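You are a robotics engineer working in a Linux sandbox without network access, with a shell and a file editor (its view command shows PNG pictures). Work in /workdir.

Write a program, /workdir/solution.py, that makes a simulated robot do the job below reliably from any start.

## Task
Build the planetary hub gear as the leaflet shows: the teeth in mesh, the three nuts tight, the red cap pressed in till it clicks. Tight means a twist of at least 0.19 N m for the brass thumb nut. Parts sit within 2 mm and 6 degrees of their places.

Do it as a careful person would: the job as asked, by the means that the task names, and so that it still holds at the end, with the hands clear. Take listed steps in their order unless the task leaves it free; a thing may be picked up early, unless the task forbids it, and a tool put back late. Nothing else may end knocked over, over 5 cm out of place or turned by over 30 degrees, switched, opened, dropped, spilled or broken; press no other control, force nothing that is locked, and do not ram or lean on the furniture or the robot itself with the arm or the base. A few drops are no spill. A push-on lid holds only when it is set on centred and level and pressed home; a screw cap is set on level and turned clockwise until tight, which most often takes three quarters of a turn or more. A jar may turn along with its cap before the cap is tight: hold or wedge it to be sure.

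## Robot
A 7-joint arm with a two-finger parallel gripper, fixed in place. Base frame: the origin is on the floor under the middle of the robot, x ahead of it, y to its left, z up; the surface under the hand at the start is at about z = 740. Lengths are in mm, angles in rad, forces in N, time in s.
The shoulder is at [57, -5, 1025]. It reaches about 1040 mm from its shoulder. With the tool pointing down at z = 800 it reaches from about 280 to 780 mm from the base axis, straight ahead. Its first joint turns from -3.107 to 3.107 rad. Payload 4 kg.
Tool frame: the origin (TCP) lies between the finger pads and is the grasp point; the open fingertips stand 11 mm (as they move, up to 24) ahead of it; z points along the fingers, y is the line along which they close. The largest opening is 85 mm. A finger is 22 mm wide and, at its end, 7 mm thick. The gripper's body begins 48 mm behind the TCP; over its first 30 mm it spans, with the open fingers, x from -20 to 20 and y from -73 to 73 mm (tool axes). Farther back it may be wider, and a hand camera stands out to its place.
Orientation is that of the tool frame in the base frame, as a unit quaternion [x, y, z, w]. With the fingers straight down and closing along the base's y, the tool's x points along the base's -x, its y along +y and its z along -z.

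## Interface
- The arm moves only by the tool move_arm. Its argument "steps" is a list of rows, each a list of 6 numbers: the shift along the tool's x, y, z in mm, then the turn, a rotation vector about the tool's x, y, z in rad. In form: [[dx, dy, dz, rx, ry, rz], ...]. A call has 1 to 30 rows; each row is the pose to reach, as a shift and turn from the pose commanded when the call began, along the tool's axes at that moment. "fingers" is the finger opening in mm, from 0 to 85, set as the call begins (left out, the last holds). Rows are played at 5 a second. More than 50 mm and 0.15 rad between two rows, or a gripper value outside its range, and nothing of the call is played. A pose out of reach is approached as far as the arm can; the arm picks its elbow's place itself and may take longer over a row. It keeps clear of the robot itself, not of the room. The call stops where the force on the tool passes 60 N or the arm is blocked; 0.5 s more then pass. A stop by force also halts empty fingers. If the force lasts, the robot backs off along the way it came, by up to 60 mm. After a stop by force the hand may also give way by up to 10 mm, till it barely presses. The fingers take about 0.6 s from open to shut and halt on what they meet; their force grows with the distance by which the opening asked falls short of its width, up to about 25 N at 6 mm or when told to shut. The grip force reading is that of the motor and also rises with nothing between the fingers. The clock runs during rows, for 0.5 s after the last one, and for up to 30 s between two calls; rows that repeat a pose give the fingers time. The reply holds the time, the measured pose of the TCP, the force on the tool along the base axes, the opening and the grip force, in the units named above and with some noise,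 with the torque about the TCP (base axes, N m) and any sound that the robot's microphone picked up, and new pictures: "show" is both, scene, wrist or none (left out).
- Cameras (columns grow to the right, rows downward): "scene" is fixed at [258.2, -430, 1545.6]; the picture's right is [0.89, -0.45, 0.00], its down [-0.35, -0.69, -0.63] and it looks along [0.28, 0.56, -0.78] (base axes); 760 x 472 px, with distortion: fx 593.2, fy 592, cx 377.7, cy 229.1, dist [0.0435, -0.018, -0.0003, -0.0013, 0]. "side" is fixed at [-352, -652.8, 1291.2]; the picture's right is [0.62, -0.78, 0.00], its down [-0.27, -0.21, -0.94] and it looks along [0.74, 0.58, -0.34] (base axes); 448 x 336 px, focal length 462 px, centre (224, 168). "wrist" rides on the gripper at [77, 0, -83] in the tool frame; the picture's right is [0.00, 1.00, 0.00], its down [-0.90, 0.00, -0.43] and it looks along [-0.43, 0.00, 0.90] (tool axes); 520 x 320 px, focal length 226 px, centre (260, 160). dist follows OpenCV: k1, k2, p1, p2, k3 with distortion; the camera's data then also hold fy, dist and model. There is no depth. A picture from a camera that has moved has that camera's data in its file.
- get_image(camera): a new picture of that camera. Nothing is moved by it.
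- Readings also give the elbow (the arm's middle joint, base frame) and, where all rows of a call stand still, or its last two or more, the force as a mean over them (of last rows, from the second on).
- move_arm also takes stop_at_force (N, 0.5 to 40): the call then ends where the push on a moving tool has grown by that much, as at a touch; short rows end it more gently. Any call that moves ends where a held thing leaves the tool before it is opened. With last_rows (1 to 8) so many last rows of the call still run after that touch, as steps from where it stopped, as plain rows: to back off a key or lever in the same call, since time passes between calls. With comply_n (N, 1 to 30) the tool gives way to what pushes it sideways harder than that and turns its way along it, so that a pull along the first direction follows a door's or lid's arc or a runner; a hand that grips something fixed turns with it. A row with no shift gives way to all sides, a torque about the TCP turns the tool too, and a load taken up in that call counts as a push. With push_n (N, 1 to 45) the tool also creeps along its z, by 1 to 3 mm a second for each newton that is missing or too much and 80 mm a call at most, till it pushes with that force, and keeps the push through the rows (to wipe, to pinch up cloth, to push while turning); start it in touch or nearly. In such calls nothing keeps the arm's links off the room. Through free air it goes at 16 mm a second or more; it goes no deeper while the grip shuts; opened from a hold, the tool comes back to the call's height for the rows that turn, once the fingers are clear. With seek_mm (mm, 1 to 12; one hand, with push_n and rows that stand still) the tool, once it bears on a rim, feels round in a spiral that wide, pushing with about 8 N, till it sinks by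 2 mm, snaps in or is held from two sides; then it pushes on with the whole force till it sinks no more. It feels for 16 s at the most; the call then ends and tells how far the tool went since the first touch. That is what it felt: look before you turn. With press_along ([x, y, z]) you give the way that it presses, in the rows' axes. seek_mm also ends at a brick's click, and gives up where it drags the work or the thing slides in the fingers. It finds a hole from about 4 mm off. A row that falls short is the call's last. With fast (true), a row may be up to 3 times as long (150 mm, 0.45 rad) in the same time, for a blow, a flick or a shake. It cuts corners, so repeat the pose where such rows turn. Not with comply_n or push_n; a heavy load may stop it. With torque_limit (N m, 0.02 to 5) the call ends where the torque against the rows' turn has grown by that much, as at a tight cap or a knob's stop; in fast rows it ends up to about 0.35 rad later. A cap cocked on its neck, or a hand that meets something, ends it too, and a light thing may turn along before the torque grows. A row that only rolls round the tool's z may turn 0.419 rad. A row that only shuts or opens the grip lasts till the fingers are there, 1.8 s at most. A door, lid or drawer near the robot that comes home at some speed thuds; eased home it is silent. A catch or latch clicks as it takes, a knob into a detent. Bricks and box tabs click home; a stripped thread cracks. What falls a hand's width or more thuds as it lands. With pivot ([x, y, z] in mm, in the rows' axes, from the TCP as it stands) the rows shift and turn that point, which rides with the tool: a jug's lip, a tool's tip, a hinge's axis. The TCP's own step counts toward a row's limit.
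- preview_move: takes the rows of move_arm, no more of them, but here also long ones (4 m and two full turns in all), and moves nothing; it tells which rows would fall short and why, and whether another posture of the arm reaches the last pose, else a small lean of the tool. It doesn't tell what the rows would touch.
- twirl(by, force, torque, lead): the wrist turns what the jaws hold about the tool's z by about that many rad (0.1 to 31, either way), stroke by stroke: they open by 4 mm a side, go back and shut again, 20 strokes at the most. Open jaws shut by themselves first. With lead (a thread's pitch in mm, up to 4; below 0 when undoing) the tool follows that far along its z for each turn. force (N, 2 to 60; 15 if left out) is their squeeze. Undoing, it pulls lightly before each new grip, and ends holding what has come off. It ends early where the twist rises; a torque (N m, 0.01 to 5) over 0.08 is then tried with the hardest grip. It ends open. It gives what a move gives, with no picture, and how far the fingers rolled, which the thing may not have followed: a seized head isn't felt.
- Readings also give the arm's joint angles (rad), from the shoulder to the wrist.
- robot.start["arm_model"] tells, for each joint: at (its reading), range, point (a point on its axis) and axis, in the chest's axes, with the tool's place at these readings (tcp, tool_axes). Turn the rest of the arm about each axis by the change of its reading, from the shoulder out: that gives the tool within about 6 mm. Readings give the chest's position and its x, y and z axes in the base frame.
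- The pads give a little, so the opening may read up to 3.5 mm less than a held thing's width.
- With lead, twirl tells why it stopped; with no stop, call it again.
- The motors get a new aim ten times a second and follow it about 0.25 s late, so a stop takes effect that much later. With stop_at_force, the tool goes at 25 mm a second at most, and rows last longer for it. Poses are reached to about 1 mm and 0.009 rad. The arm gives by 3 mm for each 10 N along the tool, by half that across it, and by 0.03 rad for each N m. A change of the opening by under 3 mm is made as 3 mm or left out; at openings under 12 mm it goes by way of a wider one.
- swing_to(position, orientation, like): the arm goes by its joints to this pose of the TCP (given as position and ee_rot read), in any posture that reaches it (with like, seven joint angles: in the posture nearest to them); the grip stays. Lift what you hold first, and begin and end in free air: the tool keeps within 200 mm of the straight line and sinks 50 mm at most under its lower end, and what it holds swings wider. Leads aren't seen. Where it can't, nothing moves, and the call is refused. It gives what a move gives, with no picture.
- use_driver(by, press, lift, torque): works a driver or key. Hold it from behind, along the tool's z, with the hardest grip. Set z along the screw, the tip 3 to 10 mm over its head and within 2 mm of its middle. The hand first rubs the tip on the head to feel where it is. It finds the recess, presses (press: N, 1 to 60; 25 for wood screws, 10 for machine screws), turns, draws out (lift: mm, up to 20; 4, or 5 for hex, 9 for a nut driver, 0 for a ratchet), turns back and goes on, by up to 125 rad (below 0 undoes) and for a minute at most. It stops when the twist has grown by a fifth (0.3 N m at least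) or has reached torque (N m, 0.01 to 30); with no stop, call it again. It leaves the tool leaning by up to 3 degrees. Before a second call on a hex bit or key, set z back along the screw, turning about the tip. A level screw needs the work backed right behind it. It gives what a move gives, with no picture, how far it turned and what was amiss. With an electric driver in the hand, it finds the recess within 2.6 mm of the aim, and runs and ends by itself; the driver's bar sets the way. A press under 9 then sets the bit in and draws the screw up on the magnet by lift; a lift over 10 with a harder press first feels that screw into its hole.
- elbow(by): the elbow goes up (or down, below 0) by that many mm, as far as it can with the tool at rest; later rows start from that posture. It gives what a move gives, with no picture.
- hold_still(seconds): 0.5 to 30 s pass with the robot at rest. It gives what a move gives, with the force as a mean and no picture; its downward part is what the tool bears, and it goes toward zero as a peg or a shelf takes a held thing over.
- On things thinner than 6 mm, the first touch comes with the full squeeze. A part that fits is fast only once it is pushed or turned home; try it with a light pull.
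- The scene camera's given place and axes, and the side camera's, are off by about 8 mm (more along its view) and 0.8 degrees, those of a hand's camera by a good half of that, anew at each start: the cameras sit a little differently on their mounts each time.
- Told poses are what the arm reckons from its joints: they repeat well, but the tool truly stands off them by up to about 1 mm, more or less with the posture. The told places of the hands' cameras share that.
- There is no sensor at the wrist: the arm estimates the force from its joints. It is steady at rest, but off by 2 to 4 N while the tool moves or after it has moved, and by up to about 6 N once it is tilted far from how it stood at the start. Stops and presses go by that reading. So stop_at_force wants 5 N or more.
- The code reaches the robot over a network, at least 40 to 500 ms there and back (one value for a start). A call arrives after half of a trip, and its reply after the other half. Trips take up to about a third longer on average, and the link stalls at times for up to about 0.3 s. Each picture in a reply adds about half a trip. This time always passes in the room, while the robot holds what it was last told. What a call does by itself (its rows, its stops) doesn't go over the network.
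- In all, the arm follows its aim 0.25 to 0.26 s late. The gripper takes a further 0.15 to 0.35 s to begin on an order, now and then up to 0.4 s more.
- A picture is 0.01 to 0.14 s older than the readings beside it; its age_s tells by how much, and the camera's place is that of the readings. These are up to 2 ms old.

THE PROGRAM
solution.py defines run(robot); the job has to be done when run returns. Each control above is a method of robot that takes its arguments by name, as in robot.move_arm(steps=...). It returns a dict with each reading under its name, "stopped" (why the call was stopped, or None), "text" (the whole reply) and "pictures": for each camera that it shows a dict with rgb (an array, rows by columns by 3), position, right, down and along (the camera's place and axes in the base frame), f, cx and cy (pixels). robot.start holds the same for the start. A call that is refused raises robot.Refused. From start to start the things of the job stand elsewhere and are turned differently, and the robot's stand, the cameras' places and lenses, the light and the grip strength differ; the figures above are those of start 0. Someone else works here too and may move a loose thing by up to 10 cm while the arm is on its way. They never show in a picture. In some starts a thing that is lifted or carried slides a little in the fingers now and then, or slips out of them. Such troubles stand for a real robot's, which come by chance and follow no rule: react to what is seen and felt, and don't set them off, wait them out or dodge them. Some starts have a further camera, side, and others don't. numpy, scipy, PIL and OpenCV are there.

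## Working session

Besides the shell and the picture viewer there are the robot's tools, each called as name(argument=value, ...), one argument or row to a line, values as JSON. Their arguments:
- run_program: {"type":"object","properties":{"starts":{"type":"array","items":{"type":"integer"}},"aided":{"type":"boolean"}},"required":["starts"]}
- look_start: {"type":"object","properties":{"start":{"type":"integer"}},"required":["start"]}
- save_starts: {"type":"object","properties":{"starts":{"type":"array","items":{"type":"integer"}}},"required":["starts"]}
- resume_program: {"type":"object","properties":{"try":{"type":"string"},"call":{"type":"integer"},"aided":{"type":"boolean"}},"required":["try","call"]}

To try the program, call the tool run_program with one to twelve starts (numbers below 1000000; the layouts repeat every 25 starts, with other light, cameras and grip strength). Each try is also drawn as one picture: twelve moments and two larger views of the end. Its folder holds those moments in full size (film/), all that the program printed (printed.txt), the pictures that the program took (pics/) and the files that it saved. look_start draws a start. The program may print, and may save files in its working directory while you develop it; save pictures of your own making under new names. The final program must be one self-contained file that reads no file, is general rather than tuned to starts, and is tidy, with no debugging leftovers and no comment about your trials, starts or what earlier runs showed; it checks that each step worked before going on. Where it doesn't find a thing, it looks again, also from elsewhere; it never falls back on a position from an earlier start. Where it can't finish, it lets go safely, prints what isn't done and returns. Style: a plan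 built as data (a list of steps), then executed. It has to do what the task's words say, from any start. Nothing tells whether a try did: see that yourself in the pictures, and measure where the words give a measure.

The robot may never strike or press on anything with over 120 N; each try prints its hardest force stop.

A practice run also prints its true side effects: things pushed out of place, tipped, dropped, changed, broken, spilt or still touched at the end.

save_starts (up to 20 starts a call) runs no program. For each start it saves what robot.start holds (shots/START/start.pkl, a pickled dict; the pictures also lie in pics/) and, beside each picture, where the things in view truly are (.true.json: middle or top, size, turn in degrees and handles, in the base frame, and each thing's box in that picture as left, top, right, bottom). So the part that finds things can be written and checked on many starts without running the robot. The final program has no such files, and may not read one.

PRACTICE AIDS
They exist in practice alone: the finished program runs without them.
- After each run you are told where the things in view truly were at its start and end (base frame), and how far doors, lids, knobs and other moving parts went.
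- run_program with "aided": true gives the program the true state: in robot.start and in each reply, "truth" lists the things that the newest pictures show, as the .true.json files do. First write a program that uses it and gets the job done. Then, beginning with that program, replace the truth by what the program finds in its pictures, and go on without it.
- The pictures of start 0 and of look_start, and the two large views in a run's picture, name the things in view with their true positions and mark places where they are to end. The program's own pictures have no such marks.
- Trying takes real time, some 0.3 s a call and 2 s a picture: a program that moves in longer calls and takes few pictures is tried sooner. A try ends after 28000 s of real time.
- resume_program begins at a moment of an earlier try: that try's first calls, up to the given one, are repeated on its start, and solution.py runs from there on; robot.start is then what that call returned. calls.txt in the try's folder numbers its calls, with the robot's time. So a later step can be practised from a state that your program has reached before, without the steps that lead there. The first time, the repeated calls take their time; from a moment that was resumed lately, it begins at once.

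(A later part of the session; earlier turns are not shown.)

```bash
cd /workdir && cat src/b_outline.py src/c_arm.py src/d_parts.py
```

```text
def slope_of(image):
    down, across = np.gradient(cv2.GaussianBlur(image, (0, 0), 1.0))
    return down + 1j * across


def plan_spectra(view, colour, z, xs, ys):
    """On a level plane: where a colour shows, and edges with their doubled direction; as Fourier spectra."""
    red, green, blue = np.moveaxis(np.log(view.rgb + 8), 2, 0)
    layers = [cv2.erode(view.open, np.ones((5, 5)), borderValue=0), colour, green, 3 * (red - green), 3 * (blue - green)]
    usable, colour, *channels = view.from_above(layers, z, xs, ys)
    edges = sum(slope_of(channel) ** 2 for channel in channels)
    edges *= usable / (abs(edges) + 0.06 * np.sqrt(abs(edges)) + 1e-9)
    return np.fft.rfft2([colour * usable, edges.real, edges.imag])


def outline_spectra(view, kind, middle, axis, pitch, size):
    """The filters that answer to a part's body and edges, seen on the level plane through its middle."""
    rim = spokes(axis, 24)

    def drawn(radius, *heights):
        rays = np.vstack([middle + (z - kind.height / 2) * axis + radius * rim for z in heights]) - view.place
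        flat = view.place[:2] - middle[:2] + rays[:, :2] * (middle[2] - view.place[2]) / rays[:, 2:]
        corners = cv2.convexHull(np.int32((flat[:, ::-1] / pitch + size // 2) * 48 + 16))
        return cv2.fillConvexPoly(np.zeros((3 * size, 3 * size), np.uint8), corners, 1, shift=4) > 0

    order = 1 if (view.place - middle) @ axis > 0 else -1
    faces = np.zeros((3 * size, 3 * size), np.uint8)
    for k, (radius, *ends) in enumerate(kind.profile[::order]):
        faces[drawn(radius, *ends)] = 2 * k + 1
        faces[drawn(radius, ends[::order][1])] = 2 * k + 2
    if kind.bore:
        far, near = (drawn(kind.bore, z) for z in (0, kind.height)[::order])
        faces[near] = faces.max() + 1
        faces[near & far] = 0
    areas = [cv2.resize(np.float32(faces == k), (size, size), interpolation=cv2.INTER_AREA) for k in range(faces.max() + 1)]
    body, slopes = 1 - areas[0], np.array([slope_of(area) for area in areas + areas[:1]])
    halo = cv2.GaussianBlur(body, (0, 0), max(2.5 / pitch, 1.5)) * (1 - body)
    edges = (slopes ** 2 / (abs(slopes) + 1e-9)).sum(0) / abs(slopes).sum()
    filters = [body / body.sum() - 0.6 * halo / halo.sum(), 1.5 * edges.real, 1.5 * edges.imag]
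    return np.fft.rfft2(np.fft.ifftshift(filters, (1, 2))).conj()


def match_outline(views, colours, kind, middle, axes, reach, heights, floor, solids, size=96):
    """Tries a part at every place near `middle`, with each of the axes, clear of the bench and of solids.

    Returns the best score, with its middle and axis.
    """
    pitch = 2 * (reach + 1.25 * np.hypot(kind.radius, kind.height / 2) + 4) / size
    offsets = (np.arange(size) - size // 2) * pitch
    xs, ys = middle[0] + offsets, middle[1] + offsets
    places = np.stack(np.meshgrid(xs, ys, indexing="ij"), -1)
    inside = norm(places[:, :, None] - solids[:, :2]) < solids[:, 2] - kind.bore
    headroom = heights[:, None, None] - np.where(inside, solids[:, 3], floor).max(2, initial=floor)
    allowed = (norm(places - middle[:2]) <= reach) & (headroom > min(kind.radius, kind.height / 2) - 4)
    plans = np.array([[plan_spectra(v, c, z, xs, ys) for v, c in zip(views, colours)] for z in heights], np.complex64)
    best = (-9.0, middle, axes[0])
    for axis in axes:
        filters = np.array([outline_spectra(view, kind, middle, axis, pitch, size) for view in views], np.complex64)
        scores = np.fft.irfft2((plans * filters).sum((1, 2))) / len(views) + 0.06 * (abs(headroom - kind.depth(axis[2])) < 3)
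        scores[~allowed | (heights - kind.depth(axis[2]) < floor - 3)[:, None, None]] = -9
        level, *cell = np.unravel_index(scores.argmax(), scores.shape)
        if scores.max() > best[0]:
            best = (float(scores.max()), np.r_[places[tuple(cell)], heights[level]], axis)
    return best


def directions(spacing):
    """Unit vectors in all directions, about so far apart."""
    return np.array([[*polar(np.sin(tilt), turn), np.cos(tilt)]
                     for tilt in np.linspace(0, np.pi, 2 * round(np.pi / 2 / spacing) + 1)
                     for turn in np.linspace(0, 2 * np.pi, max(1, round(2 * np.pi * np.sin(tilt) / spacing)), False)])


def fit_outline(views, colours, kind, near, floor, solids):
    """The score, middle and axis of a part that lies anyhow near a place."""
    coarse, fine = directions(0.39), directions(0.085)
    coarse = coarse[coarse[:, 2] >= kind.least_upright]

    def match(middle, axes, reach, heights):
        return match_outline(views, colours, kind, middle, axes, reach, heights, floor, solids)

    _, middle, _ = match(np.r_[near, floor + 15], coarse, 65, floor + np.arange(1.0, 85, 4))
    score, middle, axis = match(middle, coarse, 12, middle[2] + np.arange(-15, 15.1, 2.5))
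    for _ in range(3):
        before, (score, middle, axis) = score, match(middle, fine[fine @ axis > 0.96], 5, middle[2] + np.arange(-4, 4.1))
        if score < before + 0.02:
            break
    return score, middle, axis


# ---------------------------------------------------------------- moving

SHOULDER = np.array([60.0, 0.0, 1025.0])
CAMERA = np.array([77.0, 0.0, -83.0])       # in the tool's axes
WRIST_BACK = 310.0
WRIST_REACH, LOADED_REACH = 722.0, 700.0    # from the shoulder; the second with a heavy part
FINGER_HALF_WIDTH = 11.0
GIVE = 0.3                                  # mm for each N along the tool


def attitude(yaw, lean=0.0):
    """The tool's axes with the camera towards `yaw` and the fingers leaning that way from straight down."""
    return Rotation.from_euler("ZY", [yaw, -lean]).as_matrix() @ np.diag([1.0, -1.0, -1.0])


def bearing(xy):
    return np.arctan2(xy[1] - SHOULDER[1], xy[0] - SHOULDER[0])


def tip_length(gap):
    return np.interp(gap, [20, 26, 40, 60, 85], [24.1, 23.8, 22.5, 18.8, 10.8])


@dataclass
class Pose:
    place: np.ndarray
    yaw: float
    lean: float = 0.0

    def axes(self):
        return attitude(self.yaw, self.lean)

    def shifted(self, shift):
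        return Pose(self.place + shift, self.yaw, self.lean)

    def at_height(self, z):
        return Pose(np.r_[self.place[:2], z], self.yaw, self.lean)

    def way_to(self, end, step=45.0, eased=False):
        """Poses on the straight way to `end`, a row apart."""
        rows = max(norm(end.place - self.place) / step, np.hypot(end.yaw - self.yaw, end.lean - self.lean) / 0.13)
        count = int(np.ceil(max(rows, 1)))
        shares = np.arange(1, count + 1) / count
        if eased and rows > 0.2:
            shares = np.r_[shares[:-1], 1 - 0.25 / count, 1]
        return [Pose(self.place + (end.place - self.place) * s, self.yaw + (end.yaw - self.yaw) * s,
                     self.lean + (end.lean - self.lean) * s) for s in shares]

    def stretch(self):
        return norm(self.place - WRIST_BACK * self.axes()[:, 2] - SHOULDER)

    def in_reach(self, reach=WRIST_REACH):
        heading = bearing(self.place)
        inward = -np.sin(self.lean) * np.cos(self.yaw - heading)
        return 300 < self.stretch() < reach and abs(self.yaw - heading) < 2.5 and inward < 0.4

    def drawn_back(self, radius=np.inf, reach=WRIST_REACH):
        """The pose moved towards the shoulder until it is in reach and no farther out than `radius`."""
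        out = self.place[:2] - SHOULDER[:2]
        pose = self.shifted(np.r_[out * (min(1.0, radius / norm(out)) - 1), 0])
        while pose.stretch() > reach:
            pose = pose.shifted(np.r_[-2 * out / norm(out), 0])
        return pose

    def tips(self, gap):
        """The height of the fingers' lowest corner."""
        return self.place[2] - tip_length(gap) * np.cos(self.lean) - FINGER_HALF_WIDTH * abs(np.sin(self.lean))

    def hand(self, gap):
        """Upright cylinders (x, y, radius, bottom) that cover the hand."""
        spheres = hand_spheres(gap)
        middles = spheres[:, :3] @ self.axes().T + self.place
        return np.c_[middles[:, :2], spheres[:, 3], middles[:, 2] - spheres[:, 3]]


def way_along(route, step, eased=False):
    return [pose for start, end in zip(route, route[1:]) for pose in start.way_to(end, step, eased)]


def hand_spheres(gap):
    """Spheres (x, y, z, radius) in the tool's axes that cover the hand."""
    tip, half = tip_length(gap), gap / 2
    spheres = [(83, 0, -96, 26), (-48, 0, -130, 25), (0, 0, -110, 45), (0, 0, -180, 47), (0, 0, -250, 47)]
    for side in (-1, 1):
        spheres += [(62, 28 * side, -150, 28), (0, 45 * side, -62, 28), (0, (half + 16) * side, tip - 50, 18)]
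        spheres += [(x, (half + thick) * side, tip - back, thick)
                    for x in (-7.5, 0, 7.5) for back, thick in ((3.5, 3.5), (14, 4.5), (28, 6))]
    return np.array(spheres)


def clearance(poses, gap, obstacles):
    """How far the hand stays from some upright cylinders (x, y, radius, top)."""
    hand = np.vstack([pose.hand(gap) for pose in poses])
    near = obstacles[norm(obstacles[:, None, :2] - [pose.place[:2] for pose in poses]).min(1) < 330]
    aside = norm(hand[:, None, :2] - near[:, :2]) - near[:, 2] - hand[:, 2:3]
    return np.maximum(aside, hand[:, 3:] - near[:, 3]).min(initial=200)


class Arm:
    """Moves the tool to poses in the base frame and keeps the latest readings.

    Rows count from the commanded pose, which no reading tells: the tool only stands near it.
    So it is reckoned from the rows that were sent and drawn slowly towards the readings.
    """

    def __init__(self, robot):
        self.robot = robot
        self.mount = np.zeros(6)
        self.sounds = []
        self.note(robot.start)

    def note(self, reply, aim=None):
        """Takes in a reply; `aim` is the pose that was commanded, if it is known."""
        self.reply, self.gap = reply, reply["finger_gap"]
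        self.place, self.axes = np.array(reply["position"], float), Rotation.from_quat(reply["ee_rot"]).as_matrix()
        if reply.get("heard"):
            self.sounds.append(str(reply["heard"]))
        if aim is None:
            yaw = np.arctan2(self.axes[0, 1], -self.axes[1, 1])
            near = bearing(self.place) + 1.3 * reply["joint angles"][6]
            self.pose = Pose(self.place, near + wrap(yaw - near), np.arcsin(self.axes[2, 0]))
            self.aim_place, self.aim_axes, self.readings = self.place, self.axes, 1
            return
        miss, twist = self.place - aim.place, Rotation.from_matrix(self.axes @ aim.axes().T).as_rotvec()
        self.readings += 1
        gain = max(1 / self.readings, 0.2) * (norm(miss) < 2.0 and norm(twist) < 0.02)
        self.pose, self.aim_place = aim, aim.place + gain * miss
        self.aim_axes = Rotation.from_rotvec(gain * twist).as_matrix() @ aim.axes()

    def send(self, poses, **options):
        """Plays poses as rows. Returns why the arm stopped early, or None."""
        for first in range(0, len(poses), 22):
            chunk = poses[first:first + 22]
            rows = [[*self.aim_axes.T @ (p.place - self.aim_place),
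                     *Rotation.from_matrix(self.aim_axes.T @ p.axes()).as_rotvec()] for p in chunk]
            reply = self.robot.move_arm(steps=np.round(rows, 4).tolist(), **options)
            self.note(reply, None if reply["stopped"] else chunk[-1])
            if reply["stopped"]:
                return reply["stopped"]
        return None

    def stay(self, **options):
        """A row that leaves the commanded pose as it is."""
        kept = self.aim_place, self.aim_axes, self.readings
        self.note(self.robot.move_arm(steps=[[0.0] * 6], **options), self.pose)
        self.aim_place, self.aim_axes, self.readings = kept

    def go(self, *route, step=45.0, eased=True, **options):
        """Straight moves through free air, from pose to pose."""
        way, end = way_along([self.pose, *route], step, eased), route[-1]
        for _ in range(3):
            stopped = self.send(way, **options)
            if stopped:
                raise Trouble(f"a move ended early ({stopped})")
            if norm(self.place - end.place) > 2.0:
                self.stay()
            if norm(self.place - end.place) <= 2.0 and norm(self.axes - end.axes(), None) < 0.04:
                return
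            if norm(self.reply["contact_force"]) > 18:
                raise Trouble("something is in the hand's way")
            trace("reaim", (self.place - end.place).round(1), round(norm(self.axes - end.axes(), None), 3), self.reply["contact_force"])
            self.note(self.reply)
            way = self.pose.way_to(end, 10.0)
        raise Trouble("the hand does not get to its place")

    def feel(self, z, force=6.0, step=1.5):
        """Goes straight down or up to a height, unless something bears first. Returns whether it did."""
        start = self.pose
        stopped = self.send(start.way_to(start.at_height(z), step), stop_at_force=force)
        if stopped:
            self.note(self.reply, start.at_height(self.place[2]))
        return "force" in (stopped or "")

    def roll(self, by, step=0.41, wait=0, **options):
        """Turns the upright tool about its axis, anticlockwise from above. Returns whether it was stopped."""
        count = int(np.clip(np.ceil(abs(by) / step), 1, 30 - wait))
        rows = [[0.0] * 6] * wait + [[0, 0, 0, 0, 0, -by * (k + 1) / count] for k in range(count)]
        start = self.pose
        reply = self.robot.move_arm(steps=rows, **options)
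        self.note(reply, None if reply["stopped"] or "push_n" in options else Pose(start.place, start.yaw + by))
        return bool(reply["stopped"])

    def seek(self, force, width):
        """Feels round for an opening under the held part, then takes the push off again."""
        down = np.round(-self.axes[2], 3).tolist()
        self.note(self.robot.move_arm(steps=[[0.0] * 6], push_n=force, seek_mm=width, press_along=down))
        trace("seek", self.place, self.reply["contact_force"], self.reply["text"].split("chest axes")[-1][60:])
        self.ease_off(force)

    def ease_off(self, force):
        """Draws the commanded pose back by as much as the arm gives under a push."""
        self.note(self.robot.move_arm(steps=[[*GIVE * force * self.axes[2], 0, 0, 0]]))

    def look(self, **options):
        self.stay(show="wrist", **options)
        view = View(self.reply["pictures"]["wrist"], self.mount)
        tip, half = tip_length(self.gap), self.gap / 2
        for side in (-1, 1):
            for xs, ys, zs in (((-12, 12), (half - 1, half + 11), (tip + 1.5, tip - 40)),
                               ((-19, 19), (12, half + 35), (tip - 36, -60))):
                view.hide(np.array([(x, side * y, z) for x in xs for y in ys for z in zs]) @ self.axes.T + self.place)
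        return view

    def wrist_flipped(self):
        """Whether the wrist is bent backwards, which leaves an upright tool too little roll one way."""
        return self.reply["joint angles"][5] < 0

    def unfold(self, end):
        """Swings to a pose with the elbow up and the last joint in the middle of its range."""
        heading = bearing(end.place)
        like = [heading, 0.15, 0.0, 1.9, 0.0, 0.9, end.yaw - heading]
        orientation = Rotation.from_matrix(end.axes()).as_quat().tolist()
        self.note(self.robot.swing_to(position=end.place.tolist(), orientation=orientation, like=like))


# ---------------------------------------------------------------- the parts

@dataclass
class Kind:
    """A kind of part. Heights count from its underside; `rest` and `seat` from the bench to its underside."""
    profile: list       # cylinders (radius, from, to) along its axis
    bore: float
    colour: str
    width: float        # between the jaws
    grip_z: float       # of the fingertips
    seat: float         # in the build
    rims: list
    rest: float = 0.0   # where it is laid out
    teeth: int = 0
    tooth_radii: tuple = ()
    tooth_z: float = 0.0

    def __post_init__(self):
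        self.radius, self.height = max(self.profile)[0], self.profile[-1][2]
        self.flat, self.heavy = self.radius > self.height, self.radius > 40
        self.reach = LOADED_REACH if self.heavy else WRIST_REACH
        self.least_upright = 0.8 if self.heavy else -0.01 if len(self.profile) == 1 else -1.0

    def depth(self, upright):
        """How far it reaches below its middle; `upright` is the upward part of its axis."""
        aslant = np.sqrt(max(0.0, 1 - upright ** 2))
        return max(radius * aslant - (z - self.height / 2) * upright for radius, *ends in self.profile for z in ends)

    def solids(self, xy, base):
        return [(*xy, radius, base + top) for radius, _, top in self.profile]

    def fit(self, view, xy, base, reach):
        """Its pose near a place, and the share of its rims that agrees. A washer may glare white."""
        glaring = [[replace(rim, layer="grey") for rim in self.rims]] if self is WASHER else []
        return max((fit_rims(view, rims, xy, base, reach) for rims in [self.rims, *glaring]), key=lambda fit: fit[1])

    def phase(self, view, xy, base):
        """The turn of its teeth and how clearly they show."""
        return tooth_phase(view, xy, base + self.tooth_z, self.tooth_radii, self.teeth) if self.teeth else (0.0, 1.0)


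def thrice(rim, distance, angle):
    return [replace(rim, offset=(distance, angle + k * THIRD)) for k in range(3)]


def raised(rim, by):
    return replace(rim, z=rim.z + by)


DECK = Rim(DECK_R, DECK_Z, "grey", 1)
POST = Rim(POST_R, POST_Z, "grey", 1)
HOLES = thrice(Rim(HOLE_R, FLOOR_Z, "grey", -1), HOLE_CIRCLE, 0.0)
STUDS = thrice(Rim(STUD_R, STUD_Z, "grey", 1), STUD_CIRCLE, THIRD / 2)
NUT_TOP = [Rim(3.1, 22, "grey", -1), Rim(12, 22, "warm", 1, facing=-1)]
COVER_HOLES = (thrice(Rim(5.5, 5, "blue", -1), HOLE_CIRCLE, 0.0)
               + thrice(Rim(3.6, 5, "blue", -1), STUD_CIRCLE, THIRD / 2))

CARRIER = Kind([(70, 0, DECK_Z), (49.5, DECK_Z, FLOOR_Z), (5, FLOOR_Z, POST_Z)], 0, "steel", 10, 20, 0, [DECK])
RING = Kind([(62, 0, 19)], 52, "black", 12, 1.2, DECK_Z,
            [Rim(62, 19, "grey", -1, facing=-1), Rim(62, 0, "grey", -1, facing=1)],
            teeth=42, tooth_radii=(52.5, 55), tooth_z=19)
PIN = Kind([(5, 0, 44)], 0, "gleam", 10, 31, 3.3, [Rim(3.5, 44, "grey", 1)], rest=4)
WASHER = Kind([(13, 0, 2)], 5.6, "yellow", 25.5, -2.5, FLOOR_Z, [Rim(12.8, 2, "warm", 1), Rim(5.6, 2, "warm", -1)], rest=15)
PLANET = Kind([(20.3, 0, 14), (10, 14, 24)], 5.3, "gleam", 20, 16, 17, [Rim(5.35, 24, "grey", -1)],
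              teeth=15, tooth_radii=(16.5, 18.5), tooth_z=14)
SUN = Kind([(16.5, 0, 14), (9.3, 14, 24)], 5.3, "yellow", 18.5, 16, 17, [Rim(5.35, 24, "grey", -1)],
           teeth=12, tooth_radii=(13, 15), tooth_z=14)
COVER = Kind([(47, 0, 5), (17.5, 5, 18)], 10, "blue", 35, 7, 42.5, [Rim(47.2, 5, "blue", 1)])
NUT = Kind([(7, 0, 12), (12.3, 12, 22)], 2.8, "yellow", 24.3, 14, 48.0, [Rim(3.1, 22, "grey", -1), Rim(12, 22, "warm", 1)])
CAP = Kind([(10.5, 0, 6), (15, 6, 14.5), (12.5, 14.5, 18)], 0, "red", 29.7, 9, 54.5, [Rim(14.3, 14, "red", 1)])
KINDS = {"carrier": CARRIER, "ring": RING, "pin": PIN, "washer": WASHER, "planet": PLANET, "sun": SUN,
         "cover": COVER, "nut": NUT, "cap": CAP}

RING_WALL_R = 55.6          # the middle of the ring's wall
NUT_LEAD = 1.0              # of its thread
NUT_TIPS = 63.5             # fingertips that turn a nut pass over the cover's boss
NUT_TWIST = 0.4             # N m at the wrist that end a stroke: well over the 0.19 asked and the reading's noise
CERTAIN = 9.0               # the score of a part that has been in the fingers


@dataclass(eq=False)
class Thing:
    """A loose part; `xy` is under its middle and `base` is the height of its lowest point."""
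    name: str
    xy: np.ndarray
    base: float
    score: float = CERTAIN
    laid_out: bool = False      # seen standing where it was laid out
    axis: np.ndarray = field(default_factory=UP.copy)       # None while it is not known how it lies
    turn: float = 0.0
    measured: bool = False

    @property
    def kind(self):
        return KINDS[self.name]

    def stands(self):
        return self.axis is not None and self.axis[2] == 1

    def needs_pinch(self):
        """A washer off its rack leaves only the corners of leaning fingers a weak hold."""
        return self.kind is WASHER and not self.laid_out

    def middle(self, floor):
        return np.r_[self.xy, floor + self.base + self.kind.depth(self.axis[2])]

    def solids(self):
        kind = self.kind
        if self.stands():
            return kind.solids(self.xy, self.base)
        return [(*self.xy, np.hypot(kind.radius, kind.height / 2), self.base + max(kind.height, min(2 * kind.radius, 40)))]

    def surface(self, floor):
        """Points all over its mantle."""
        kind = self.kind
        return self.middle(floor) + np.vstack([(z - kind.height / 2) * self.axis + radius * spokes(self.axis, 48)
                                               for radius, low, high in kind.profile for z in np.linspace(low, high, 15)])

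    def settle(self, middle, axis, floor):
        """Takes on a fitted pose, rounded to standing or lying where it is close to that."""
        self.xy, self.axis, self.base = middle[:2], axis, middle[2] - floor - self.kind.depth(axis[2])
        if self.base < 3.5:
            self.base = 0.0
            if abs(axis[2]) < 0.26:
                self.axis = np.r_[axis[:2] / norm(axis[:2]), 0.0]
        if abs(axis[2]) > (0.95 if self.base == 0 and not self.kind.flat else 0.99):
            self.axis = UP * np.sign(axis[2])
```

```bash
cd /workdir && cat src/e_scene.py; sed -n 1,250p src/f_hand.py
```

```text
# ---------------------------------------------------------------- the bench

CELL = 5.0
XS, YS = np.arange(150.0, 1100, CELL), np.arange(-450.0, 900, CELL)
CELLS = np.stack(np.meshgrid(XS, YS, indexing="ij"), -1)


def read_cells(layer, xy):
    return map_coordinates(np.float32(layer), np.moveaxis((xy - CELLS[0, 0]) / CELL, -1, 0), order=1)


class Scene:
    """What is known of the bench and of the things on it."""

    def __init__(self):
        self.floor, self.hue = 740.0, np.zeros(2)
        self.bare, self.usable = np.zeros((2, *CELLS.shape[:2]), bool)
        self.leaflet = np.zeros((0, 4))
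        self.things, self.stands, self.rack_angle = [], [], np.pi / 2
        self.carrier, self.built = None, []

    def seat(self, name, index=0):
        """Where the axis of a part belongs."""
        if name in ("pin", "washer", "planet") and index < 3:
            return HOLES[index].centre(self.carrier)
        return STUDS[index].centre(self.carrier) if name == "nut" else self.carrier[:2].copy()

    def build_solids(self):
        if self.carrier is None:
            return []
        solids = CARRIER.solids(self.carrier[:2], 0)
        solids += [(*stud.centre(self.carrier), *size) for stud in STUDS for size in ((PILLAR_R, PILLAR_Z), (3, STUD_Z))]
        for name, index in self.built:
            if name == "ring":
                solids += [(x, y, 6, top) for x, y, top in circle(self.carrier, RING_WALL_R, RING.seat + RING.height, 40)]
            else:
                solids += KINDS[name].solids(self.seat(name, index), KINDS[name].seat)
        return solids

    def build_top(self):
        return max(top for *_, top in self.build_solids())

    def solids(self, without=None):
        """Upright cylinders (x, y, radius, top) for the build, the stands and the loose parts."""
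        loose = [solid for thing in self.things if thing is not without for solid in thing.solids()]
        return np.reshape(self.build_solids() + self.stands + loose, (-1, 4)) + self.floor * np.array([0, 0, 0, 1])

    def obstacles(self, without=None, over=0.0):
        """The leaflet, and the solids that stand out over a height."""
        solids = self.solids(without)
        return np.vstack([self.leaflet, solids[solids[:, 3] > self.floor + over + 3]])

    def room(self, xy):
        """How far it is from some points to anything but bare bench."""
        return read_cells(CELL * distance_transform_edt(self.bare), xy)

    def bench_top(self):
        """The cells that lie well inside the outline of the bare bench."""
        outlines = cv2.findContours(np.uint8(self.bare), cv2.RETR_EXTERNAL, cv2.CHAIN_APPROX_SIMPLE)[0]
        inside = cv2.fillConvexPoly(np.zeros(self.bare.shape, np.uint8), cv2.convexHull(max(outlines, key=cv2.contourArea)), 1)
        return cv2.erode(inside, np.ones((9, 9)), borderValue=0) > 0

    def mark(self, xy, radius, bare):
        self.bare[norm(CELLS - xy) < radius] = bare

    def easy_spots(self):
        spots = CELLS[::4, ::4].reshape(-1, 2)
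        return spots[abs(norm(spots - SHOULDER[:2]) - 510) < 125]

    def detour(self, start, end, radius):
        """The point by way of which a part is carried over the most bare bench."""
        vias = np.vstack([(start + end) / 2, self.easy_spots()])
        shares, costs = np.linspace(0, 1, 30)[:, None, None], 0
        for point in (start, end):
            crowded = np.clip(1 - (self.room(point + shares * (vias - point)) - radius) / 30, 0, 1).mean(0)
            costs = costs + norm(vias - point) * (1 + 3 * crowded)
        return vias[costs.argmin()]

    def map_bench(self, views):
        """Notes where the bench is bare, where the leaflet stands, and where the hand can get at things."""
        self.hue = bench_colour(views)
        bare, leaflet = np.zeros((2, *CELLS.shape[:2]), bool)
        for view in views:
            layers = colour_layers(view, self.hue)
            paper = leaflet_mask(view, layers, self.floor)
            plain = cv2.erode(layers["bench"] * view.open * (1 - paper), np.ones((3, 3)))
            plain, paper = view.from_above([plain, paper], self.floor, XS, YS)
            bare |= plain > 0.5
            leaflet |= paper > 0.5
        leaflet &= ~bare
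        hidden = np.maximum.accumulate(leaflet, 0)
        behind = np.cumsum(hidden, 0) * CELL
        columns = np.dstack([CELLS, np.full_like(behind, 15), self.floor + np.minimum(3 * behind + 45, 300)])
        self.bare, self.leaflet = bare, columns[::4, ::4][(leaflet & (behind < 140))[::4, ::4]]
        self.usable = (CELL * distance_transform_edt(~hidden) > 15) & (norm(CELLS - SHOULDER[:2]) < 1000)

    def take_stock(self, views, names, sought=None):
        """Notes the upright loose parts that the views show, and their stands. In doubt a part is the one sought or the sun."""
        earlier = [t for t in self.things if t.laid_out]
        self.things = [t for t in self.things if t.score == CERTAIN]
        for view in views:
            for score, name, xy in spot_parts(view, self.hue, self.floor, names):
                if not read_cells(self.usable, xy[None]):
                    continue
                score += 0.7 * (name in (sought, "sun") and score > 1.5)
                laid_out = KINDS[name].rest > 0 or not sought or any(t.name == name and norm(t.xy - xy) < 12 for t in earlier)
                rivals = [t for t in self.things if norm(t.xy - xy) < max(20, KINDS[name].radius / 2)]
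                if not rivals or score > max(t.score for t in rivals):
                    self.things = [t for t in self.things if t not in rivals]
                    self.things.append(Thing(name, xy, KINDS[name].rest, score, laid_out))
        washers, pins = ([t.xy for t in self.things if t.name == name and t.laid_out] for name in ("washer", "pin"))
        pairs = [complex(*(a - b)) ** 2 for a in washers for b in washers if abs(norm(a - b) - WASHER_PITCH) < 5]
        if pairs:
            self.rack_angle = np.angle(sum(pairs)) / 2
        self.stands += [(*xy, RACK_WIDTH / 2, RACK_HEIGHT) for xy in washers]
        self.stands += [(*xy, PIN_PITCH / 2, BLOCK_HEIGHT) for xy in pins]
        self.things = [t for t in self.things
                       if t.kind.rest or t.score == CERTAIN or all(norm(t.xy - stand[:2]) > stand[2] + 6 for stand in self.stands)]
        trace("stock", *[f"{t.name}{t.score:.1f}@{t.xy[0]:.0f},{t.xy[1]:.0f}" for t in self.things])

    def hide_build(self, views):
        for view in views if self.carrier is not None else []:
            view.hide_cylinder(self.carrier, CARRIER.radius - 4, self.floor, self.floor + RING.seat + RING.height)
            view.hide_cylinder(self.carrier, COVER.radius + 4, self.floor, self.build_top() + self.floor)

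    def hide_look_alikes(self, views, name):
        """Takes the parts that are accounted for and could pass for the one sought out of some views."""
        known = [(t.kind, t.xy, t.base) for t in self.things if t.laid_out and t.kind.colour == KINDS[name].colour]
        known += [(KINDS[name], self.seat(name, index), KINDS[name].seat) for built, index in self.built if built == name]
        for view, (kind, xy, base) in product(views, known):
            for radius, low, high in kind.profile:
                view.hide_cylinder(xy, radius + 2.5, self.floor + base + low, self.floor + base + high)

    def strays(self, views, name):
        """Places where a part may have fallen: where its colour shows unexplained, and on the build and the stands."""
        colours = [colour_layers(view, self.hue)[KINDS[name].colour] for view in views]
        self.hide_look_alikes(views, name)
        shown, coloured = np.sum([view.from_above([view.open, view.open * colour], self.floor + 5, XS, YS)
                                  for view, colour in zip(views, colours)], 0)
        share = coloured / (shown + 0.5)
        for x, y, radius, _ in self.stands + [solid for t in self.things if t.laid_out for solid in t.solids()]:
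            share[norm(CELLS - (x, y)) < radius + 5] = 0
        share = cv2.GaussianBlur(share * self.bench_top() * self.usable, (0, 0), 1.2)
        peaks = (share == cv2.dilate(share, np.ones((13, 13)))) & (share > 0.08)
        trace("strays", *[f"{s:.2f}@{x:.0f},{y:.0f}" for (x, y), s in zip(CELLS[peaks], share[peaks])])
        places = sorted(zip(share[peaks], CELLS[peaks]), key=lambda place: -place[0])[:4] + [(0.05, self.carrier[:2])]
        for stand in self.stands:
            if all(norm(xy - stand[:2]) > 60 for _, xy in places):
                places.append((0.0, np.array(stand[:2])))
        return [Thing(name, xy, 0.0, score, axis=None) for score, xy in places]


# ---------------------------------------------------------------- handling parts

# Survey views: heading from the shoulder, the camera's distance from it, and the tool's lean.
SURVEY = [(0.7, 420, 0.2), (0.2, 400, 0.0), (-0.1, 420, 0.2), (-0.28, 560, 0.44), (0.28, 560, 0.44), (0.8, 560, 0.44),
          (0.7, 650, 0.73), (0.25, 650, 0.73), (-0.2, 650, 0.73)]
# The leans at which the hand works close to the bench; the first and the last are a right angle apart.
LEANS = np.r_[-0.52, -0.25, np.arange(8) * 0.15]


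@dataclass
class Grip:
    pose: Pose
    width: float
    set_lean: float     # with which the part is put down or in
    rough: bool = False     # the part may turn in it

    def opening(self):
        return self.width + (5 if self.rough else 9)


@dataclass
class Held:
    """A part in the fingers; `middle` and `axis` are in the tool's axes, and `turn` counts from its yaw."""
    thing: Thing
    grip: Grip
    middle: np.ndarray
    axis: np.ndarray
    turn: float


class Handler(Scene):
    """Finds loose parts, takes them, carries them and sets them upright."""

    def __init__(self, robot):
        super().__init__()
        self.arm, self.held = Arm(robot), None
        self.doubted, self.failed_grips = [], []
        self.build_pictures = {}        # poses and views, by the number of parts built

    # ------------------------------------------------------------ getting about

    def held_place(self, pose):
        """Where the held part is with the tool at a pose: under its middle, and the height of its lowest point."""
        middle = pose.place + pose.axes() @ self.held.middle
        return middle[:2], middle[2] - self.floor - self.held.thing.kind.depth(pose.axes()[2] @ self.held.axis)

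    def hold_pose(self, xy, base, yaw):
        """The tool's pose that puts the held part's middle over a point and its lowest point at a height."""
        pose = Pose(np.zeros(3), yaw, self.held.grip.set_lean)
        now_xy, now_base = self.held_place(pose)
        return pose.shifted(np.r_[xy - now_xy, base - now_base])

    def cruise_height(self):
        """The height of the tool at which the fingers and what they hold pass over everything."""
        top = self.solids()[:, 3].max(initial=self.floor + STUD_Z) - self.floor + 10
        return max(self.floor + top + 24, self.hold_pose(np.zeros(2), top, 0.0).place[2] if self.held else 0)

    def lifted(self, pose, solids):
        """The pose at the least height at which the hand and its part pass well over what is below."""
        kind, (xy, base) = self.held.thing.kind, self.held_place(pose)
        bodies = np.vstack([pose.hand(self.arm.gap), (*xy, np.hypot(kind.radius, kind.height / 2), self.floor + base)])
        near = norm(bodies[:, None, :2] - solids[:, :2]) < bodies[:, 2:3] + solids[:, 2] + 28
        ground = np.where(near, solids[:, 3], self.floor + 22).max(1, initial=self.floor + 22)
        return pose.shifted(UP * (ground + 10 - bodies[:, 3]).max())

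    def begin_high(self, pose):
        """Rises, draws back and swings into the usual posture at a pose high over the near bench."""
        arm = self.arm
        arm.go(arm.pose.at_height(max(arm.place[2], self.cruise_height())).drawn_back())
        arm.go(arm.pose.drawn_back(480).at_height(max(arm.place[2], self.floor + 240)), fingers=20)
        arm.unfold(pose)

    def travel(self, end, **options):
        """Goes to a pose. An empty hand that is to stand upright gets there in the usual posture."""
        for arrived in (False, True):
            if not self.held and end.lean == 0 and self.arm.wrist_flipped():
                gap, heading = self.arm.gap, bearing(self.arm.place)
                self.begin_high(Pose(np.r_[SHOULDER[:2] + polar(420, heading), self.floor + 260], heading))
                options.setdefault("fingers", gap)
            elif arrived:
                return
            self.cross(end, **options)

    def cross(self, end, **options):
        """Goes up, across and down, drawing back towards the robot where the leaflet is in the way.

        A part is carried over bare bench where that can be, and no higher than needed.
        """
        arm, kind = self.arm, self.held.thing.kind if self.held else None
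        reach = kind.reach if kind else WRIST_REACH
        if clearance([end], options.get("fingers", arm.gap), self.leaflet) < -4:
            raise Trouble("the leaflet is in the way")
        z = max(self.cruise_height(), min(arm.pose.place[2], end.place[2]))
        up, over = (p.at_height(max(z, p.place[2])).drawn_back(reach=reach) for p in (arm.pose, end))
        routes = [[up, over]] + [[up, up.drawn_back(r, reach), over.drawn_back(r, reach), over] for r in (620, 520)]
        step = 45.0 if not kind else 22.0 if kind.heavy else 32.0
        carried = kind and norm(up.place - over.place) > 100
        if carried:
            middle = up.way_to(over, 10.0)
            middle = middle[len(middle) // 2]
            via = self.detour(self.held_place(up)[0], self.held_place(over)[0], kind.radius)
            routes.insert(0, [up, middle.shifted(np.r_[via - self.held_place(middle)[0], 0]), over])
            solids = self.solids()
            routes = [[self.lifted(p, solids).drawn_back(reach=reach) for p in [up, *way_along(route, 0.9 * step)]]
                      for route in routes]
        for route in routes:
            if clearance(way_along(route, 32.0), arm.gap, self.leaflet) >= 12:
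                break
        else:
            route = max(routes, key=lambda r: round(clearance(way_along(r, 32.0), arm.gap, self.leaflet)))
        if carried:
            arm.go(*route, step=step, eased=False)
            route = []
        elif options.get("fingers", 99) < arm.gap - 3 and up.place[2] > arm.place[2] + 15:
            arm.go(route.pop(0))
        route = [arm.pose, *route, end]
        legs = [b for a, b in zip(route, route[1:]) if norm(a.place - b.place) + abs(a.yaw - b.yaw) + abs(a.lean - b.lean) > 0.01]
        arm.go(*legs or [end], step=step, **options)
        self.check_hold()

    def check_hold(self):
        if self.held and abs(self.arm.gap - self.held.grip.width) > 4.5:
            raise Trouble(f"the {self.held.thing.name} slipped in the fingers")

    def raised_clear(self, pose, gap, without=None):
        """The pose, raised as far as it takes to have the hand clear of what is known."""
        obstacles = self.obstacles(without)
        for _ in range(8):
            if clearance([pose], gap, obstacles) > 6:
                break
            pose = pose.shifted(8 * UP).drawn_back()
        return pose

    def eye_pose(self, xy, yaw, lean, tips, back=55.0):
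        """A pose that has a point of the bench well in view, with the fingertips at least so high."""
        pose = Pose(np.r_[xy - polar(back * np.clip(1 - lean, 0.4, 1), yaw), self.floor + tips + 24], yaw, lean)
        pose = pose.drawn_back()
        while clearance([pose], self.arm.gap, self.leaflet) < 8 and norm(pose.place[:2] - SHOULDER[:2]) > 350:
            pose = pose.drawn_back(norm(pose.place[:2] - SHOULDER[:2]) - 10)
        return self.raised_clear(pose, self.arm.gap)

    def look_round(self, xy, tips):
        """Three poses from which a place can be seen, from left to right."""
        yaw = bearing(xy)
        for lean in LEANS[2:]:
            aim = xy - polar(130 * lean ** 2, yaw)
            if Pose(np.r_[aim, self.floor + 100], yaw, lean).stretch() < 700:
                break
        return [self.eye_pose(aim + polar(aside, yaw + np.pi / 2), yaw, lean, tips, back) for aside, back in ((80, 40), (0, 10), (-80, 40))]

    def picture_from(self, pose):
        self.travel(pose, fingers=0)
        return self.arm.look()

    def touch(self, xy, yaw, height, gap=0.0, above=5.0):
        """Feels with the fingertips for a top near a height, and returns the height that they got to."""
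        over = Pose(np.r_[xy, self.floor + height + tip_length(gap) + above], yaw)
        self.travel(over, fingers=gap)
        self.arm.feel(over.place[2] - above - 6, step=1.0)
        trace("touched", round(self.arm.place[2] - tip_length(gap) - self.floor - height, 2))
        return self.arm.place[2] - tip_length(gap) - self.floor

    # ------------------------------------------------------------ finding parts

    def survey(self, twist=0.0):
        """Takes pictures of the whole bench."""
        arm, views = self.arm, []
        for heading, radius, lean in SURVEY:
            yaw = heading + twist
            pose = Pose(np.r_[SHOULDER[:2] + polar(radius, yaw), self.floor + 330] - attitude(yaw, lean) @ CAMERA, yaw, lean)
            if not views:
                self.begin_high(pose)
            arm.go(pose)
            views.append(arm.look())
        self.hide_build(views)
        self.map_bench(views)
        return views

    def wanted_names(self):
        return list({s.part: None for s in PLAN if s.part != "carrier" and (s.part, s.index) not in self.built})

    def measure(self, thing):
        """Brings the place and turn of a standing part up to date from close by; says whether it is there."""
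        kind, base, grip = thing.kind, self.floor + thing.base, self.choose_grip(replace(thing, measured=True), thing).pose
        tips = thing.base + kind.height + (50 if kind.heavy else 20)
        for rise, back, reach in ((0, 40 if kind.heavy else 55, 8.0), (25, 25, 16.0)):
            self.travel(self.eye_pose(thing.xy, grip.yaw, grip.lean, tips + rise, back), fingers=kind.width + 10)
            view = self.arm.look()
            pose, share = kind.fit(view, thing.xy, base, reach + 8 * kind.heavy)
            pose[2], clear = kind.phase(view, pose, base)
            if kind is COVER:
                pose, share = fit_turned(view, kind.rims + COVER_HOLES, pose, base)
            trace("measure", thing.name, pose.round(2), (pose[:2] - thing.xy).round(1), round(share, 2), round(clear, 2))
            thing.measured = share >= 0.6 and clear >= 0.4
            if thing.measured:
                thing.xy, thing.turn = pose[:2], pose[2]
                break
        return thing.measured

    def outline_in(self, views, thing, solids):
        """The best fit of a part in some views. Steel that does not gleam shows only against the bare bench."""
        kind, layers = thing.kind, [colour_layers(view, self.hue) for view in views]
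        self.hide_look_alikes(views, thing.name)
        fit = fit_outline(views, [layer[kind.colour] for layer in layers], kind, thing.xy, self.floor, solids)
        if kind.colour != "gleam" or fit[0] > 0.85:
            return fit
        for view, (*xy, radius, top) in product(views, self.obstacles(thing)):
            view.hide_cylinder(xy, radius + (9 if top == self.floor + BLOCK_HEIGHT else 3), self.floor, top)
        dull = fit_outline(views, [layer["steel"] for layer in layers], kind, thing.xy, self.floor, solids)
        return max(fit, dull, key=lambda found: found[0])

    def locate(self, thing):
        """Finds how a part lies that is somewhere near its noted place; says whether it is there."""
        kind = thing.kind
        twins = [(*self.seat(name, index), 0.7 * kind.radius + 3, np.inf) for name, index in self.built if name == thing.name]
        solids = np.vstack([self.solids(thing), *twins])
        earlier = self.build_pictures.get(len(self.built))
        if earlier and norm(thing.xy - self.carrier[:2]) < 2 * CARRIER.radius:
            views = [self.picture_from(pose) for pose, _ in earlier]
            colours = [changes(view, before, self.floor + 25) for view, (_, before) in zip(views, earlier)]
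            score, middle, axis = fit_outline(views, colours, kind, self.carrier[:2], self.floor, solids)
            trace("CHANGED", thing.name, round(score, 2), (middle - self.floor * UP).round(1), axis.round(2), _keep(self, thing, views, solids, middle, [b for _, b in earlier]))
            if score > 0.7 and norm(middle[:2] - self.carrier[:2]) < DECK_R:
                thing.settle(middle, axis, self.floor)
                return True
        for second in (False, True):
            near, views = thing.xy, [self.picture_from(pose) for pose in self.look_round(thing.xy, 48 + kind.radius)]
            score, middle, axis = self.outline_in(views, thing, solids)
            trace("LOCATE", thing.name, round(score, 2), near.round(), (middle - self.floor * UP).round(1), axis.round(2), _keep(self, thing, views, solids, middle))
            thing.settle(middle, axis, self.floor)
            if score < 0.56 or not read_cells(self.usable, thing.xy[None]):
                return False
            if score > (0.78 if second else 0.85) and (second or norm(thing.xy - near) < 25):
                return True
        return score > 0.62 and thing.base == 0 and norm(thing.xy - near) < 3       # faint, but twice the same on bare bench

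    def inspect(self, thing):
        """Learns enough about a noted part to take it; says whether it is there."""
        if thing.stands() and self.measure(thing):
            return True
        if thing.laid_out or not self.locate(thing):
            return False
        if thing.stands() and (thing.base == 0 or thing.kind is WASHER):
            self.measure(thing)
        return True

    def doubts(self, thing):
        return sum(name == thing.name and norm(xy - thing.xy) < 15 for name, xy in self.doubted)

    def find(self, name):
```

```bash
cd /workdir && sed -n 251,500p src/f_hand.py
```

```text
        """Goes to a loose part of that kind and looks at it. If it is not as noted, the bench is searched anew."""
        for twist in (None, 0.12, -0.12):
            guesses = []
            if twist is not None:
                views = self.survey(twist)
                self.take_stock(views, self.wanted_names(), name)
                guesses = self.strays(views, name)
            noted = sorted((t for t in self.things if t.name == name), key=lambda t: self.doubts(t) - t.score)
            for thing in [t for t in noted[:1] if self.doubts(t) < 3] if twist is None else noted + guesses:
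                self.things = [t for t in self.things if t is not thing] + [thing]
                self.doubted.append((name, thing.xy))
                try:
                    if self.inspect(thing):
                        self.doubted.pop()
                        return thing
                except Trouble as trouble:
                    print(f"While looking for a {name}: {trouble}")
                    self.lift(20)
                self.things.remove(thing)
        raise Trouble(f"no {name} was found")

    # ------------------------------------------------------------ choosing a grip

    def usual_grips(self, thing, yaw, lean, set_lean):
        """Grips on a part that is more or less upright: by its hub, head or edge, or by the ring's wall."""
        kind, axes = thing.kind, attitude(yaw, lean)
        point = thing.middle(self.floor) + (kind.grip_z - kind.height / 2) * thing.axis
        back = 1 if thing.needs_pinch() else np.interp(lean, [0, 0.3 if kind is WASHER else 0.8], [FINGER_HALF_WIDTH, 1])
        place = point - np.r_[polar(back, yaw), 0] + axes @ [FINGER_HALF_WIDTH, 0, -tip_length(kind.width)]
        walls = [side * RING_WALL_R * axes[:, 1] for side in (1, -1)] if kind is RING else [np.zeros(3)]
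        return [Grip(Pose(place + wall - (wall @ thing.axis) * UP, yaw, lean), kind.width, set_lean) for wall in walls]

    def fallen_grip(self, thing, yaw, lean, set_lean):
        """A grip across the widest place of a part, with the fingers off the ground now and when it is put down."""
        kind, axes, middle = thing.kind, attitude(yaw, lean), thing.middle(self.floor)
        radius, low, high = max(kind.profile)
        tips = middle + (low + high - kind.height) / 2 * thing.axis + 6 * axes[:, 2]
        for up in (UP, axes @ attitude(yaw, set_lean)[2]):
            lowest = up @ (tips - middle) - FINGER_HALF_WIDTH * abs(up @ axes[:, 0])
            tips = tips + up * max(0.0, 0.7 - kind.depth(up @ thing.axis) - lowest)
        return Grip(Pose(tips - tip_length(2 * radius) * axes[:, 2], yaw, lean), 2 * radius, set_lean)

    def rough_grips(self, thing, along):
        """Yields upright grips on whatever of a part stands out between facing sides, to get it out of a tight place."""
        points = thing.surface(self.floor)
        for yaw in along + np.pi / 12 * np.arange(-15, 16):
            axes = attitude(yaw)
            local = (points - np.r_[thing.xy, points[:, 2].max()]) @ axes
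            for depth, aside in product((6, 9, 14, 20, 26), (0, -7, 7, -14, 14, -21, 21)):
                between = local[(abs(local[:, 0] - aside) < FINGER_HALF_WIDTH - 2) & (local[:, 2] < depth - 2)]
                if len(between) < 20 or depth > local[:, 2].max() - 0.5:
                    continue
                low, high = between[:, 1].min(), between[:, 1].max()
                left, right = (between[abs(between[:, 1] - side) < 0.4].mean(0) for side in (low, high))
                below = local[(abs(local[:, 0] - aside) < FINGER_HALF_WIDTH + 1) & (local[:, 2] < depth + 1), 1]
                skew = norm((left - right)[::2]) / (high - low + 1e-6)
                if skew < 0.35 and np.ptp(below) < high - low + 1.5 and high - low > 8:
                    place = np.r_[thing.xy, points[:, 2].max()] + axes @ [aside, (low + high) / 2, depth - tip_length(high - low)]
                    cost = 35 + abs(yaw - bearing(thing.xy)) + 20 * skew + 0.2 * abs(aside) + 20 / depth
                    yield cost, Grip(Pose(place, yaw), high - low, 0.0, rough=True)

    def grips(self, thing):
        """Yields the grips for a part, each with a cost for the handling that it leaves to be done."""
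        kind, heading = thing.kind, bearing(self.carrier if thing.needs_pinch() else thing.xy)
        on_rack = kind is WASHER and thing.laid_out     # its ribs leave the edge free only along the rack
        along = self.rack_angle + np.pi / 2 if on_rack else np.arctan2(thing.axis[1], thing.axis[0])
        yaws = heading + wrap(along - heading, np.pi) + np.pi * np.arange(-1, 2)
        for yaw in yaws if on_rack else np.r_[yaws, heading + 0.26 * np.arange(-9, 10)]:
            askew = abs(thing.axis[:2] @ polar(1, yaw + np.pi / 2))
            tilt = np.arctan2(thing.axis[:2] @ polar(1, yaw), thing.axis[2])
            for lean in LEANS if askew < 0.3 else []:
                cost = abs(yaw - heading) + 5 * abs(lean) + 30 * askew
                if thing.axis[2] > 0.88 or kind.flat:
                    if lean >= 0.1 * thing.needs_pinch():
                        cost += 25 * (lean > 0 and thing.measured and kind is not WASHER) + 15 * (lean < 0.2 and thing.needs_pinch())
                        set_lean = np.clip(lean + tilt, LEANS[0], LEANS[-1])
                        yield from ((cost, grip) for grip in self.usual_grips(thing, yaw, lean, set_lean))
                    continue
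                turns = [(0, tilt)] + [(15, wrap(tilt + side)) for side in (np.pi / 2, -np.pi / 2) if abs(tilt) > 2.2]
                more, turn = next(((more, turn) for more, turn in turns if LEANS[0] - 0.2 < lean + turn < LEANS[-1] + 0.2), (30, 0))
                set_lean = np.clip(lean + turn, LEANS[0], LEANS[-1])
                yield cost + more, self.fallen_grip(thing, yaw, lean, set_lean)
        if not thing.measured and not kind.flat:
            yield from self.rough_grips(thing, yaws[1])

    def choose_grip(self, thing, noted=None):
        """The grip that is easiest, keeps clear of other things and has not failed before."""
        obstacles, reach = self.obstacles(noted or thing, thing.base), thing.kind.reach

        def rating(option):
            cost, grip = option
            pose = grip.pose
            room = clearance([pose, pose.shifted(25 * UP)], grip.opening(), obstacles)
            failed = sum(norm(p.place - pose.place) < 20 and abs(p.yaw - pose.yaw) + abs(p.lean - pose.lean) / 2 < 0.2
                         for p in self.failed_grips)
            return 6 * min(room, 0) + 3 * min(room, 3) + min(room, 12) - cost - 10 * failed

        options = [(cost, g) for cost, g in self.grips(thing) if g.pose.in_reach(reach) and g.pose.shifted(18 * UP).in_reach(reach)]
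        if not options:
            self.doubted.append((thing.name, thing.xy))
            raise Trouble(f"the {thing.name} is out of reach")
        return max(options, key=rating)[1]

    # ------------------------------------------------------------ taking and putting down

    def grasp(self, thing, grip):
        """Closes the fingers on a part and lifts it a little."""
        arm, kind, pose = self.arm, thing.kind, grip.pose
        top = thing.middle(self.floor)[2] + kind.depth(-thing.axis[2])
        above, opening = pose.shifted(UP * (top - pose.tips(grip.width) + 5)), grip.opening() + 3 * kind.heavy
        if thing.measured and (thing.laid_out or thing.base == 0) and abs(pose.yaw - arm.pose.yaw) < 0.3:
            arm.go(above.at_height(max(arm.pose.place[2], above.place[2])).drawn_back(), above)
        else:
            self.travel(above.at_height(self.raised_clear(above, opening, thing).place[2]), fingers=opening)
        pinch = thing.needs_pinch()
        deeper = 4 if pinch or (kind.heavy and not thing.measured) else 0
        touched = arm.feel(pose.place[2] - deeper, 8.0, 1.0 if pinch else 3.0)
        if touched and arm.place[2] > pose.place[2] + (2.5 if thing.measured and not pinch else 6):
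            raise Trouble(f"the fingers met something on the way to the {thing.name}")
        if touched and pinch:
            thing.base = arm.pose.tips(grip.width) - self.floor
            arm.send([arm.pose.shifted(-24 * GIVE * UP)])
        arm.stay(fingers=0)
        if kind is RING and thing.measured:     # it swivels as a finger settles on its teeth
            swivelled, share = kind.fit(arm.look(), thing.xy, self.floor, 4.0)
            trace("swivel", (arm.axes.T @ np.r_[swivelled[:2] - thing.xy, 0]).round(2), round(share, 2))
            thing.xy = swivelled[:2] if share > 0.6 else thing.xy
        middle, axis = arm.axes.T @ (thing.middle(self.floor) - arm.place), arm.axes.T @ thing.axis
        trace("grip", thing.name, middle.round(2), arm.gap, arm.reply["gripper_force"], arm.reply["contact_force"], round(pose.yaw - bearing(thing.xy), 2), round(pose.lean, 2), round(grip.set_lean, 2))
        if grip.rough and arm.gap > 4:
            grip.width = arm.gap
        if abs(arm.gap - grip.width) > 3.2:
            arm.send([arm.pose.at_height(arm.place[2] + 2)], fingers=opening)
            raise Trouble(f"the fingers missed the {thing.name}")
        if not grip.rough:
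            middle[1], axis[1] = np.sign(middle[1]) * RING_WALL_R if kind is RING else 0, 0
        self.held = Held(thing, grip, middle, axis / norm(axis), thing.turn - pose.yaw)
        self.things.remove(thing)
        if thing.measured and thing.base == 0:
            self.mark(thing.xy, kind.radius + 15, True)
        if thing.laid_out:
            self.doubted += [(thing.name, thing.xy)] * 2
        self.lift(pose.place[2] + 18 - arm.pose.place[2])
        self.check_hold()

    def lift(self, by):
        """Raises the hand gently. A held part that does not come along is let go."""
        arm = self.arm
        if arm.feel(arm.pose.place[2] + by, 15.0 + np.clip(arm.reply["contact_force"][2], 0, 25), 5.0) and self.held:
            raise Trouble(f"the {self.let_go(self.held_place(arm.pose)[1]).name} does not come free")

    def pick(self, name):
        """Takes a part so that it can be put in. One that is far off or has fallen is first stood up near by."""
        if KINDS[name].colour == "gleam" and len(self.built) not in self.build_pictures:
            # Steel that has fallen on steel shows only as a change.
            self.build_pictures[len(self.built)] = [(p, self.picture_from(p)) for p in self.look_round(self.carrier[:2], 80)]
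        for _ in range(5):
            thing = self.find(name)
            grip = self.choose_grip(thing)
            try:
                self.grasp(thing, grip)
            except Trouble:
                self.failed_grips.append(grip.pose)
                if not self.held:
                    self.doubted.append((name, thing.xy))
                if not self.held and not (thing.laid_out and thing.kind.rest):
                    thing.laid_out, thing.measured, thing.axis = False, False, None
                raise
            if name == "washer" or (thing.measured and grip.pose.lean == 0):
                return
            self.put_down()
        raise Trouble(f"the {name} does not come to stand")

    def free_place(self):
        """A bare spot and a yaw for putting the held part down, with room for the hand to take it again."""
        held, obstacles = self.held, self.obstacles()
        kind, spots = held.thing.kind, self.easy_spots()
        ratings = np.minimum(self.room(spots) - kind.radius, 50) - 0.02 * norm(spots - self.arm.place[:2])
        fallen = held.thing.axis[2] < 0.88
        options = []
        for k in np.argsort(-ratings)[:12]:
            for yaw in bearing(spots[k]) + np.array([-1.2, 1.2] if fallen else [0, -0.8, 0.8]):
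                poses = [self.hold_pose(spots[k], 0.0, yaw)]
                poses += [Pose(np.r_[spots[k], self.floor + 22], yaw, lean) for lean in LEANS[[0, -1]] if fallen]
                room = clearance(poses, held.grip.width + 10, obstacles)
                rating = ratings[k] + 2 * min(room, 12) - 2 * abs(yaw - bearing(spots[k]))
                options.append((rating - 99 * sum(not pose.in_reach(kind.reach) for pose in poses), k, yaw))
        _, k, yaw = max(options)
        return spots[k], yaw

    def put_down(self):
        """Sets the held part on the bare bench."""
        spot, yaw = self.free_place()
        pose = self.hold_pose(spot, 0.0, yaw)
        upright = pose.axes()[2] @ self.held.axis > 0.95 and not self.held.grip.rough
        self.travel(pose.shifted((30 if self.held.grip.rough else 14) * UP))
        self.arm.feel(pose.place[2] - 6)
        self.check_hold()
        trace("put down", self.held.thing.name, spot, round(self.arm.place[2] - pose.place[2], 1), round(yaw - bearing(spot), 2), round(pose.lean, 2), upright)
        thing = self.let_go(0.0)
        self.mark(spot, thing.kind.radius + 5, False)
        if upright and abs(self.arm.pose.lean - pose.lean) < 0.1:
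            thing.axis = UP

    def let_go(self, base, margin=6.0):
        """Opens the fingers and lifts them. The part is noted as loose, lying in a way not yet known."""
        arm, held = self.arm, self.held
        thing = Thing(held.thing.name, self.held_place(arm.pose)[0], base, axis=None)
        arm.stay(fingers=held.grip.width + margin)
        self.things.append(thing)
        self.held = None
        arm.go(arm.pose.shifted(24 * UP).drawn_back(), step=10.0)
        return thing

    def empty_hand(self):
        """Puts down what the fingers still hold, or notes where a part that slipped out may lie."""
        arm, held = self.arm, self.held
        if not held:
            return
        arm.stay(fingers=0)
        if arm.gap > 1.2:
            held.grip.width = arm.gap
            self.put_down()
            return
        xy = self.held_place(arm.pose)[0]
        xy += (held.thing.xy - xy) * min(1.0, 20 / (norm(held.thing.xy - xy) + 1e-6))
        under = [top - self.floor for *place, radius, top in self.solids() if norm(xy - place) < radius + 30]
        self.things.append(Thing(held.thing.name, xy, max(under, default=0.0), axis=None))
        self.held = None
```

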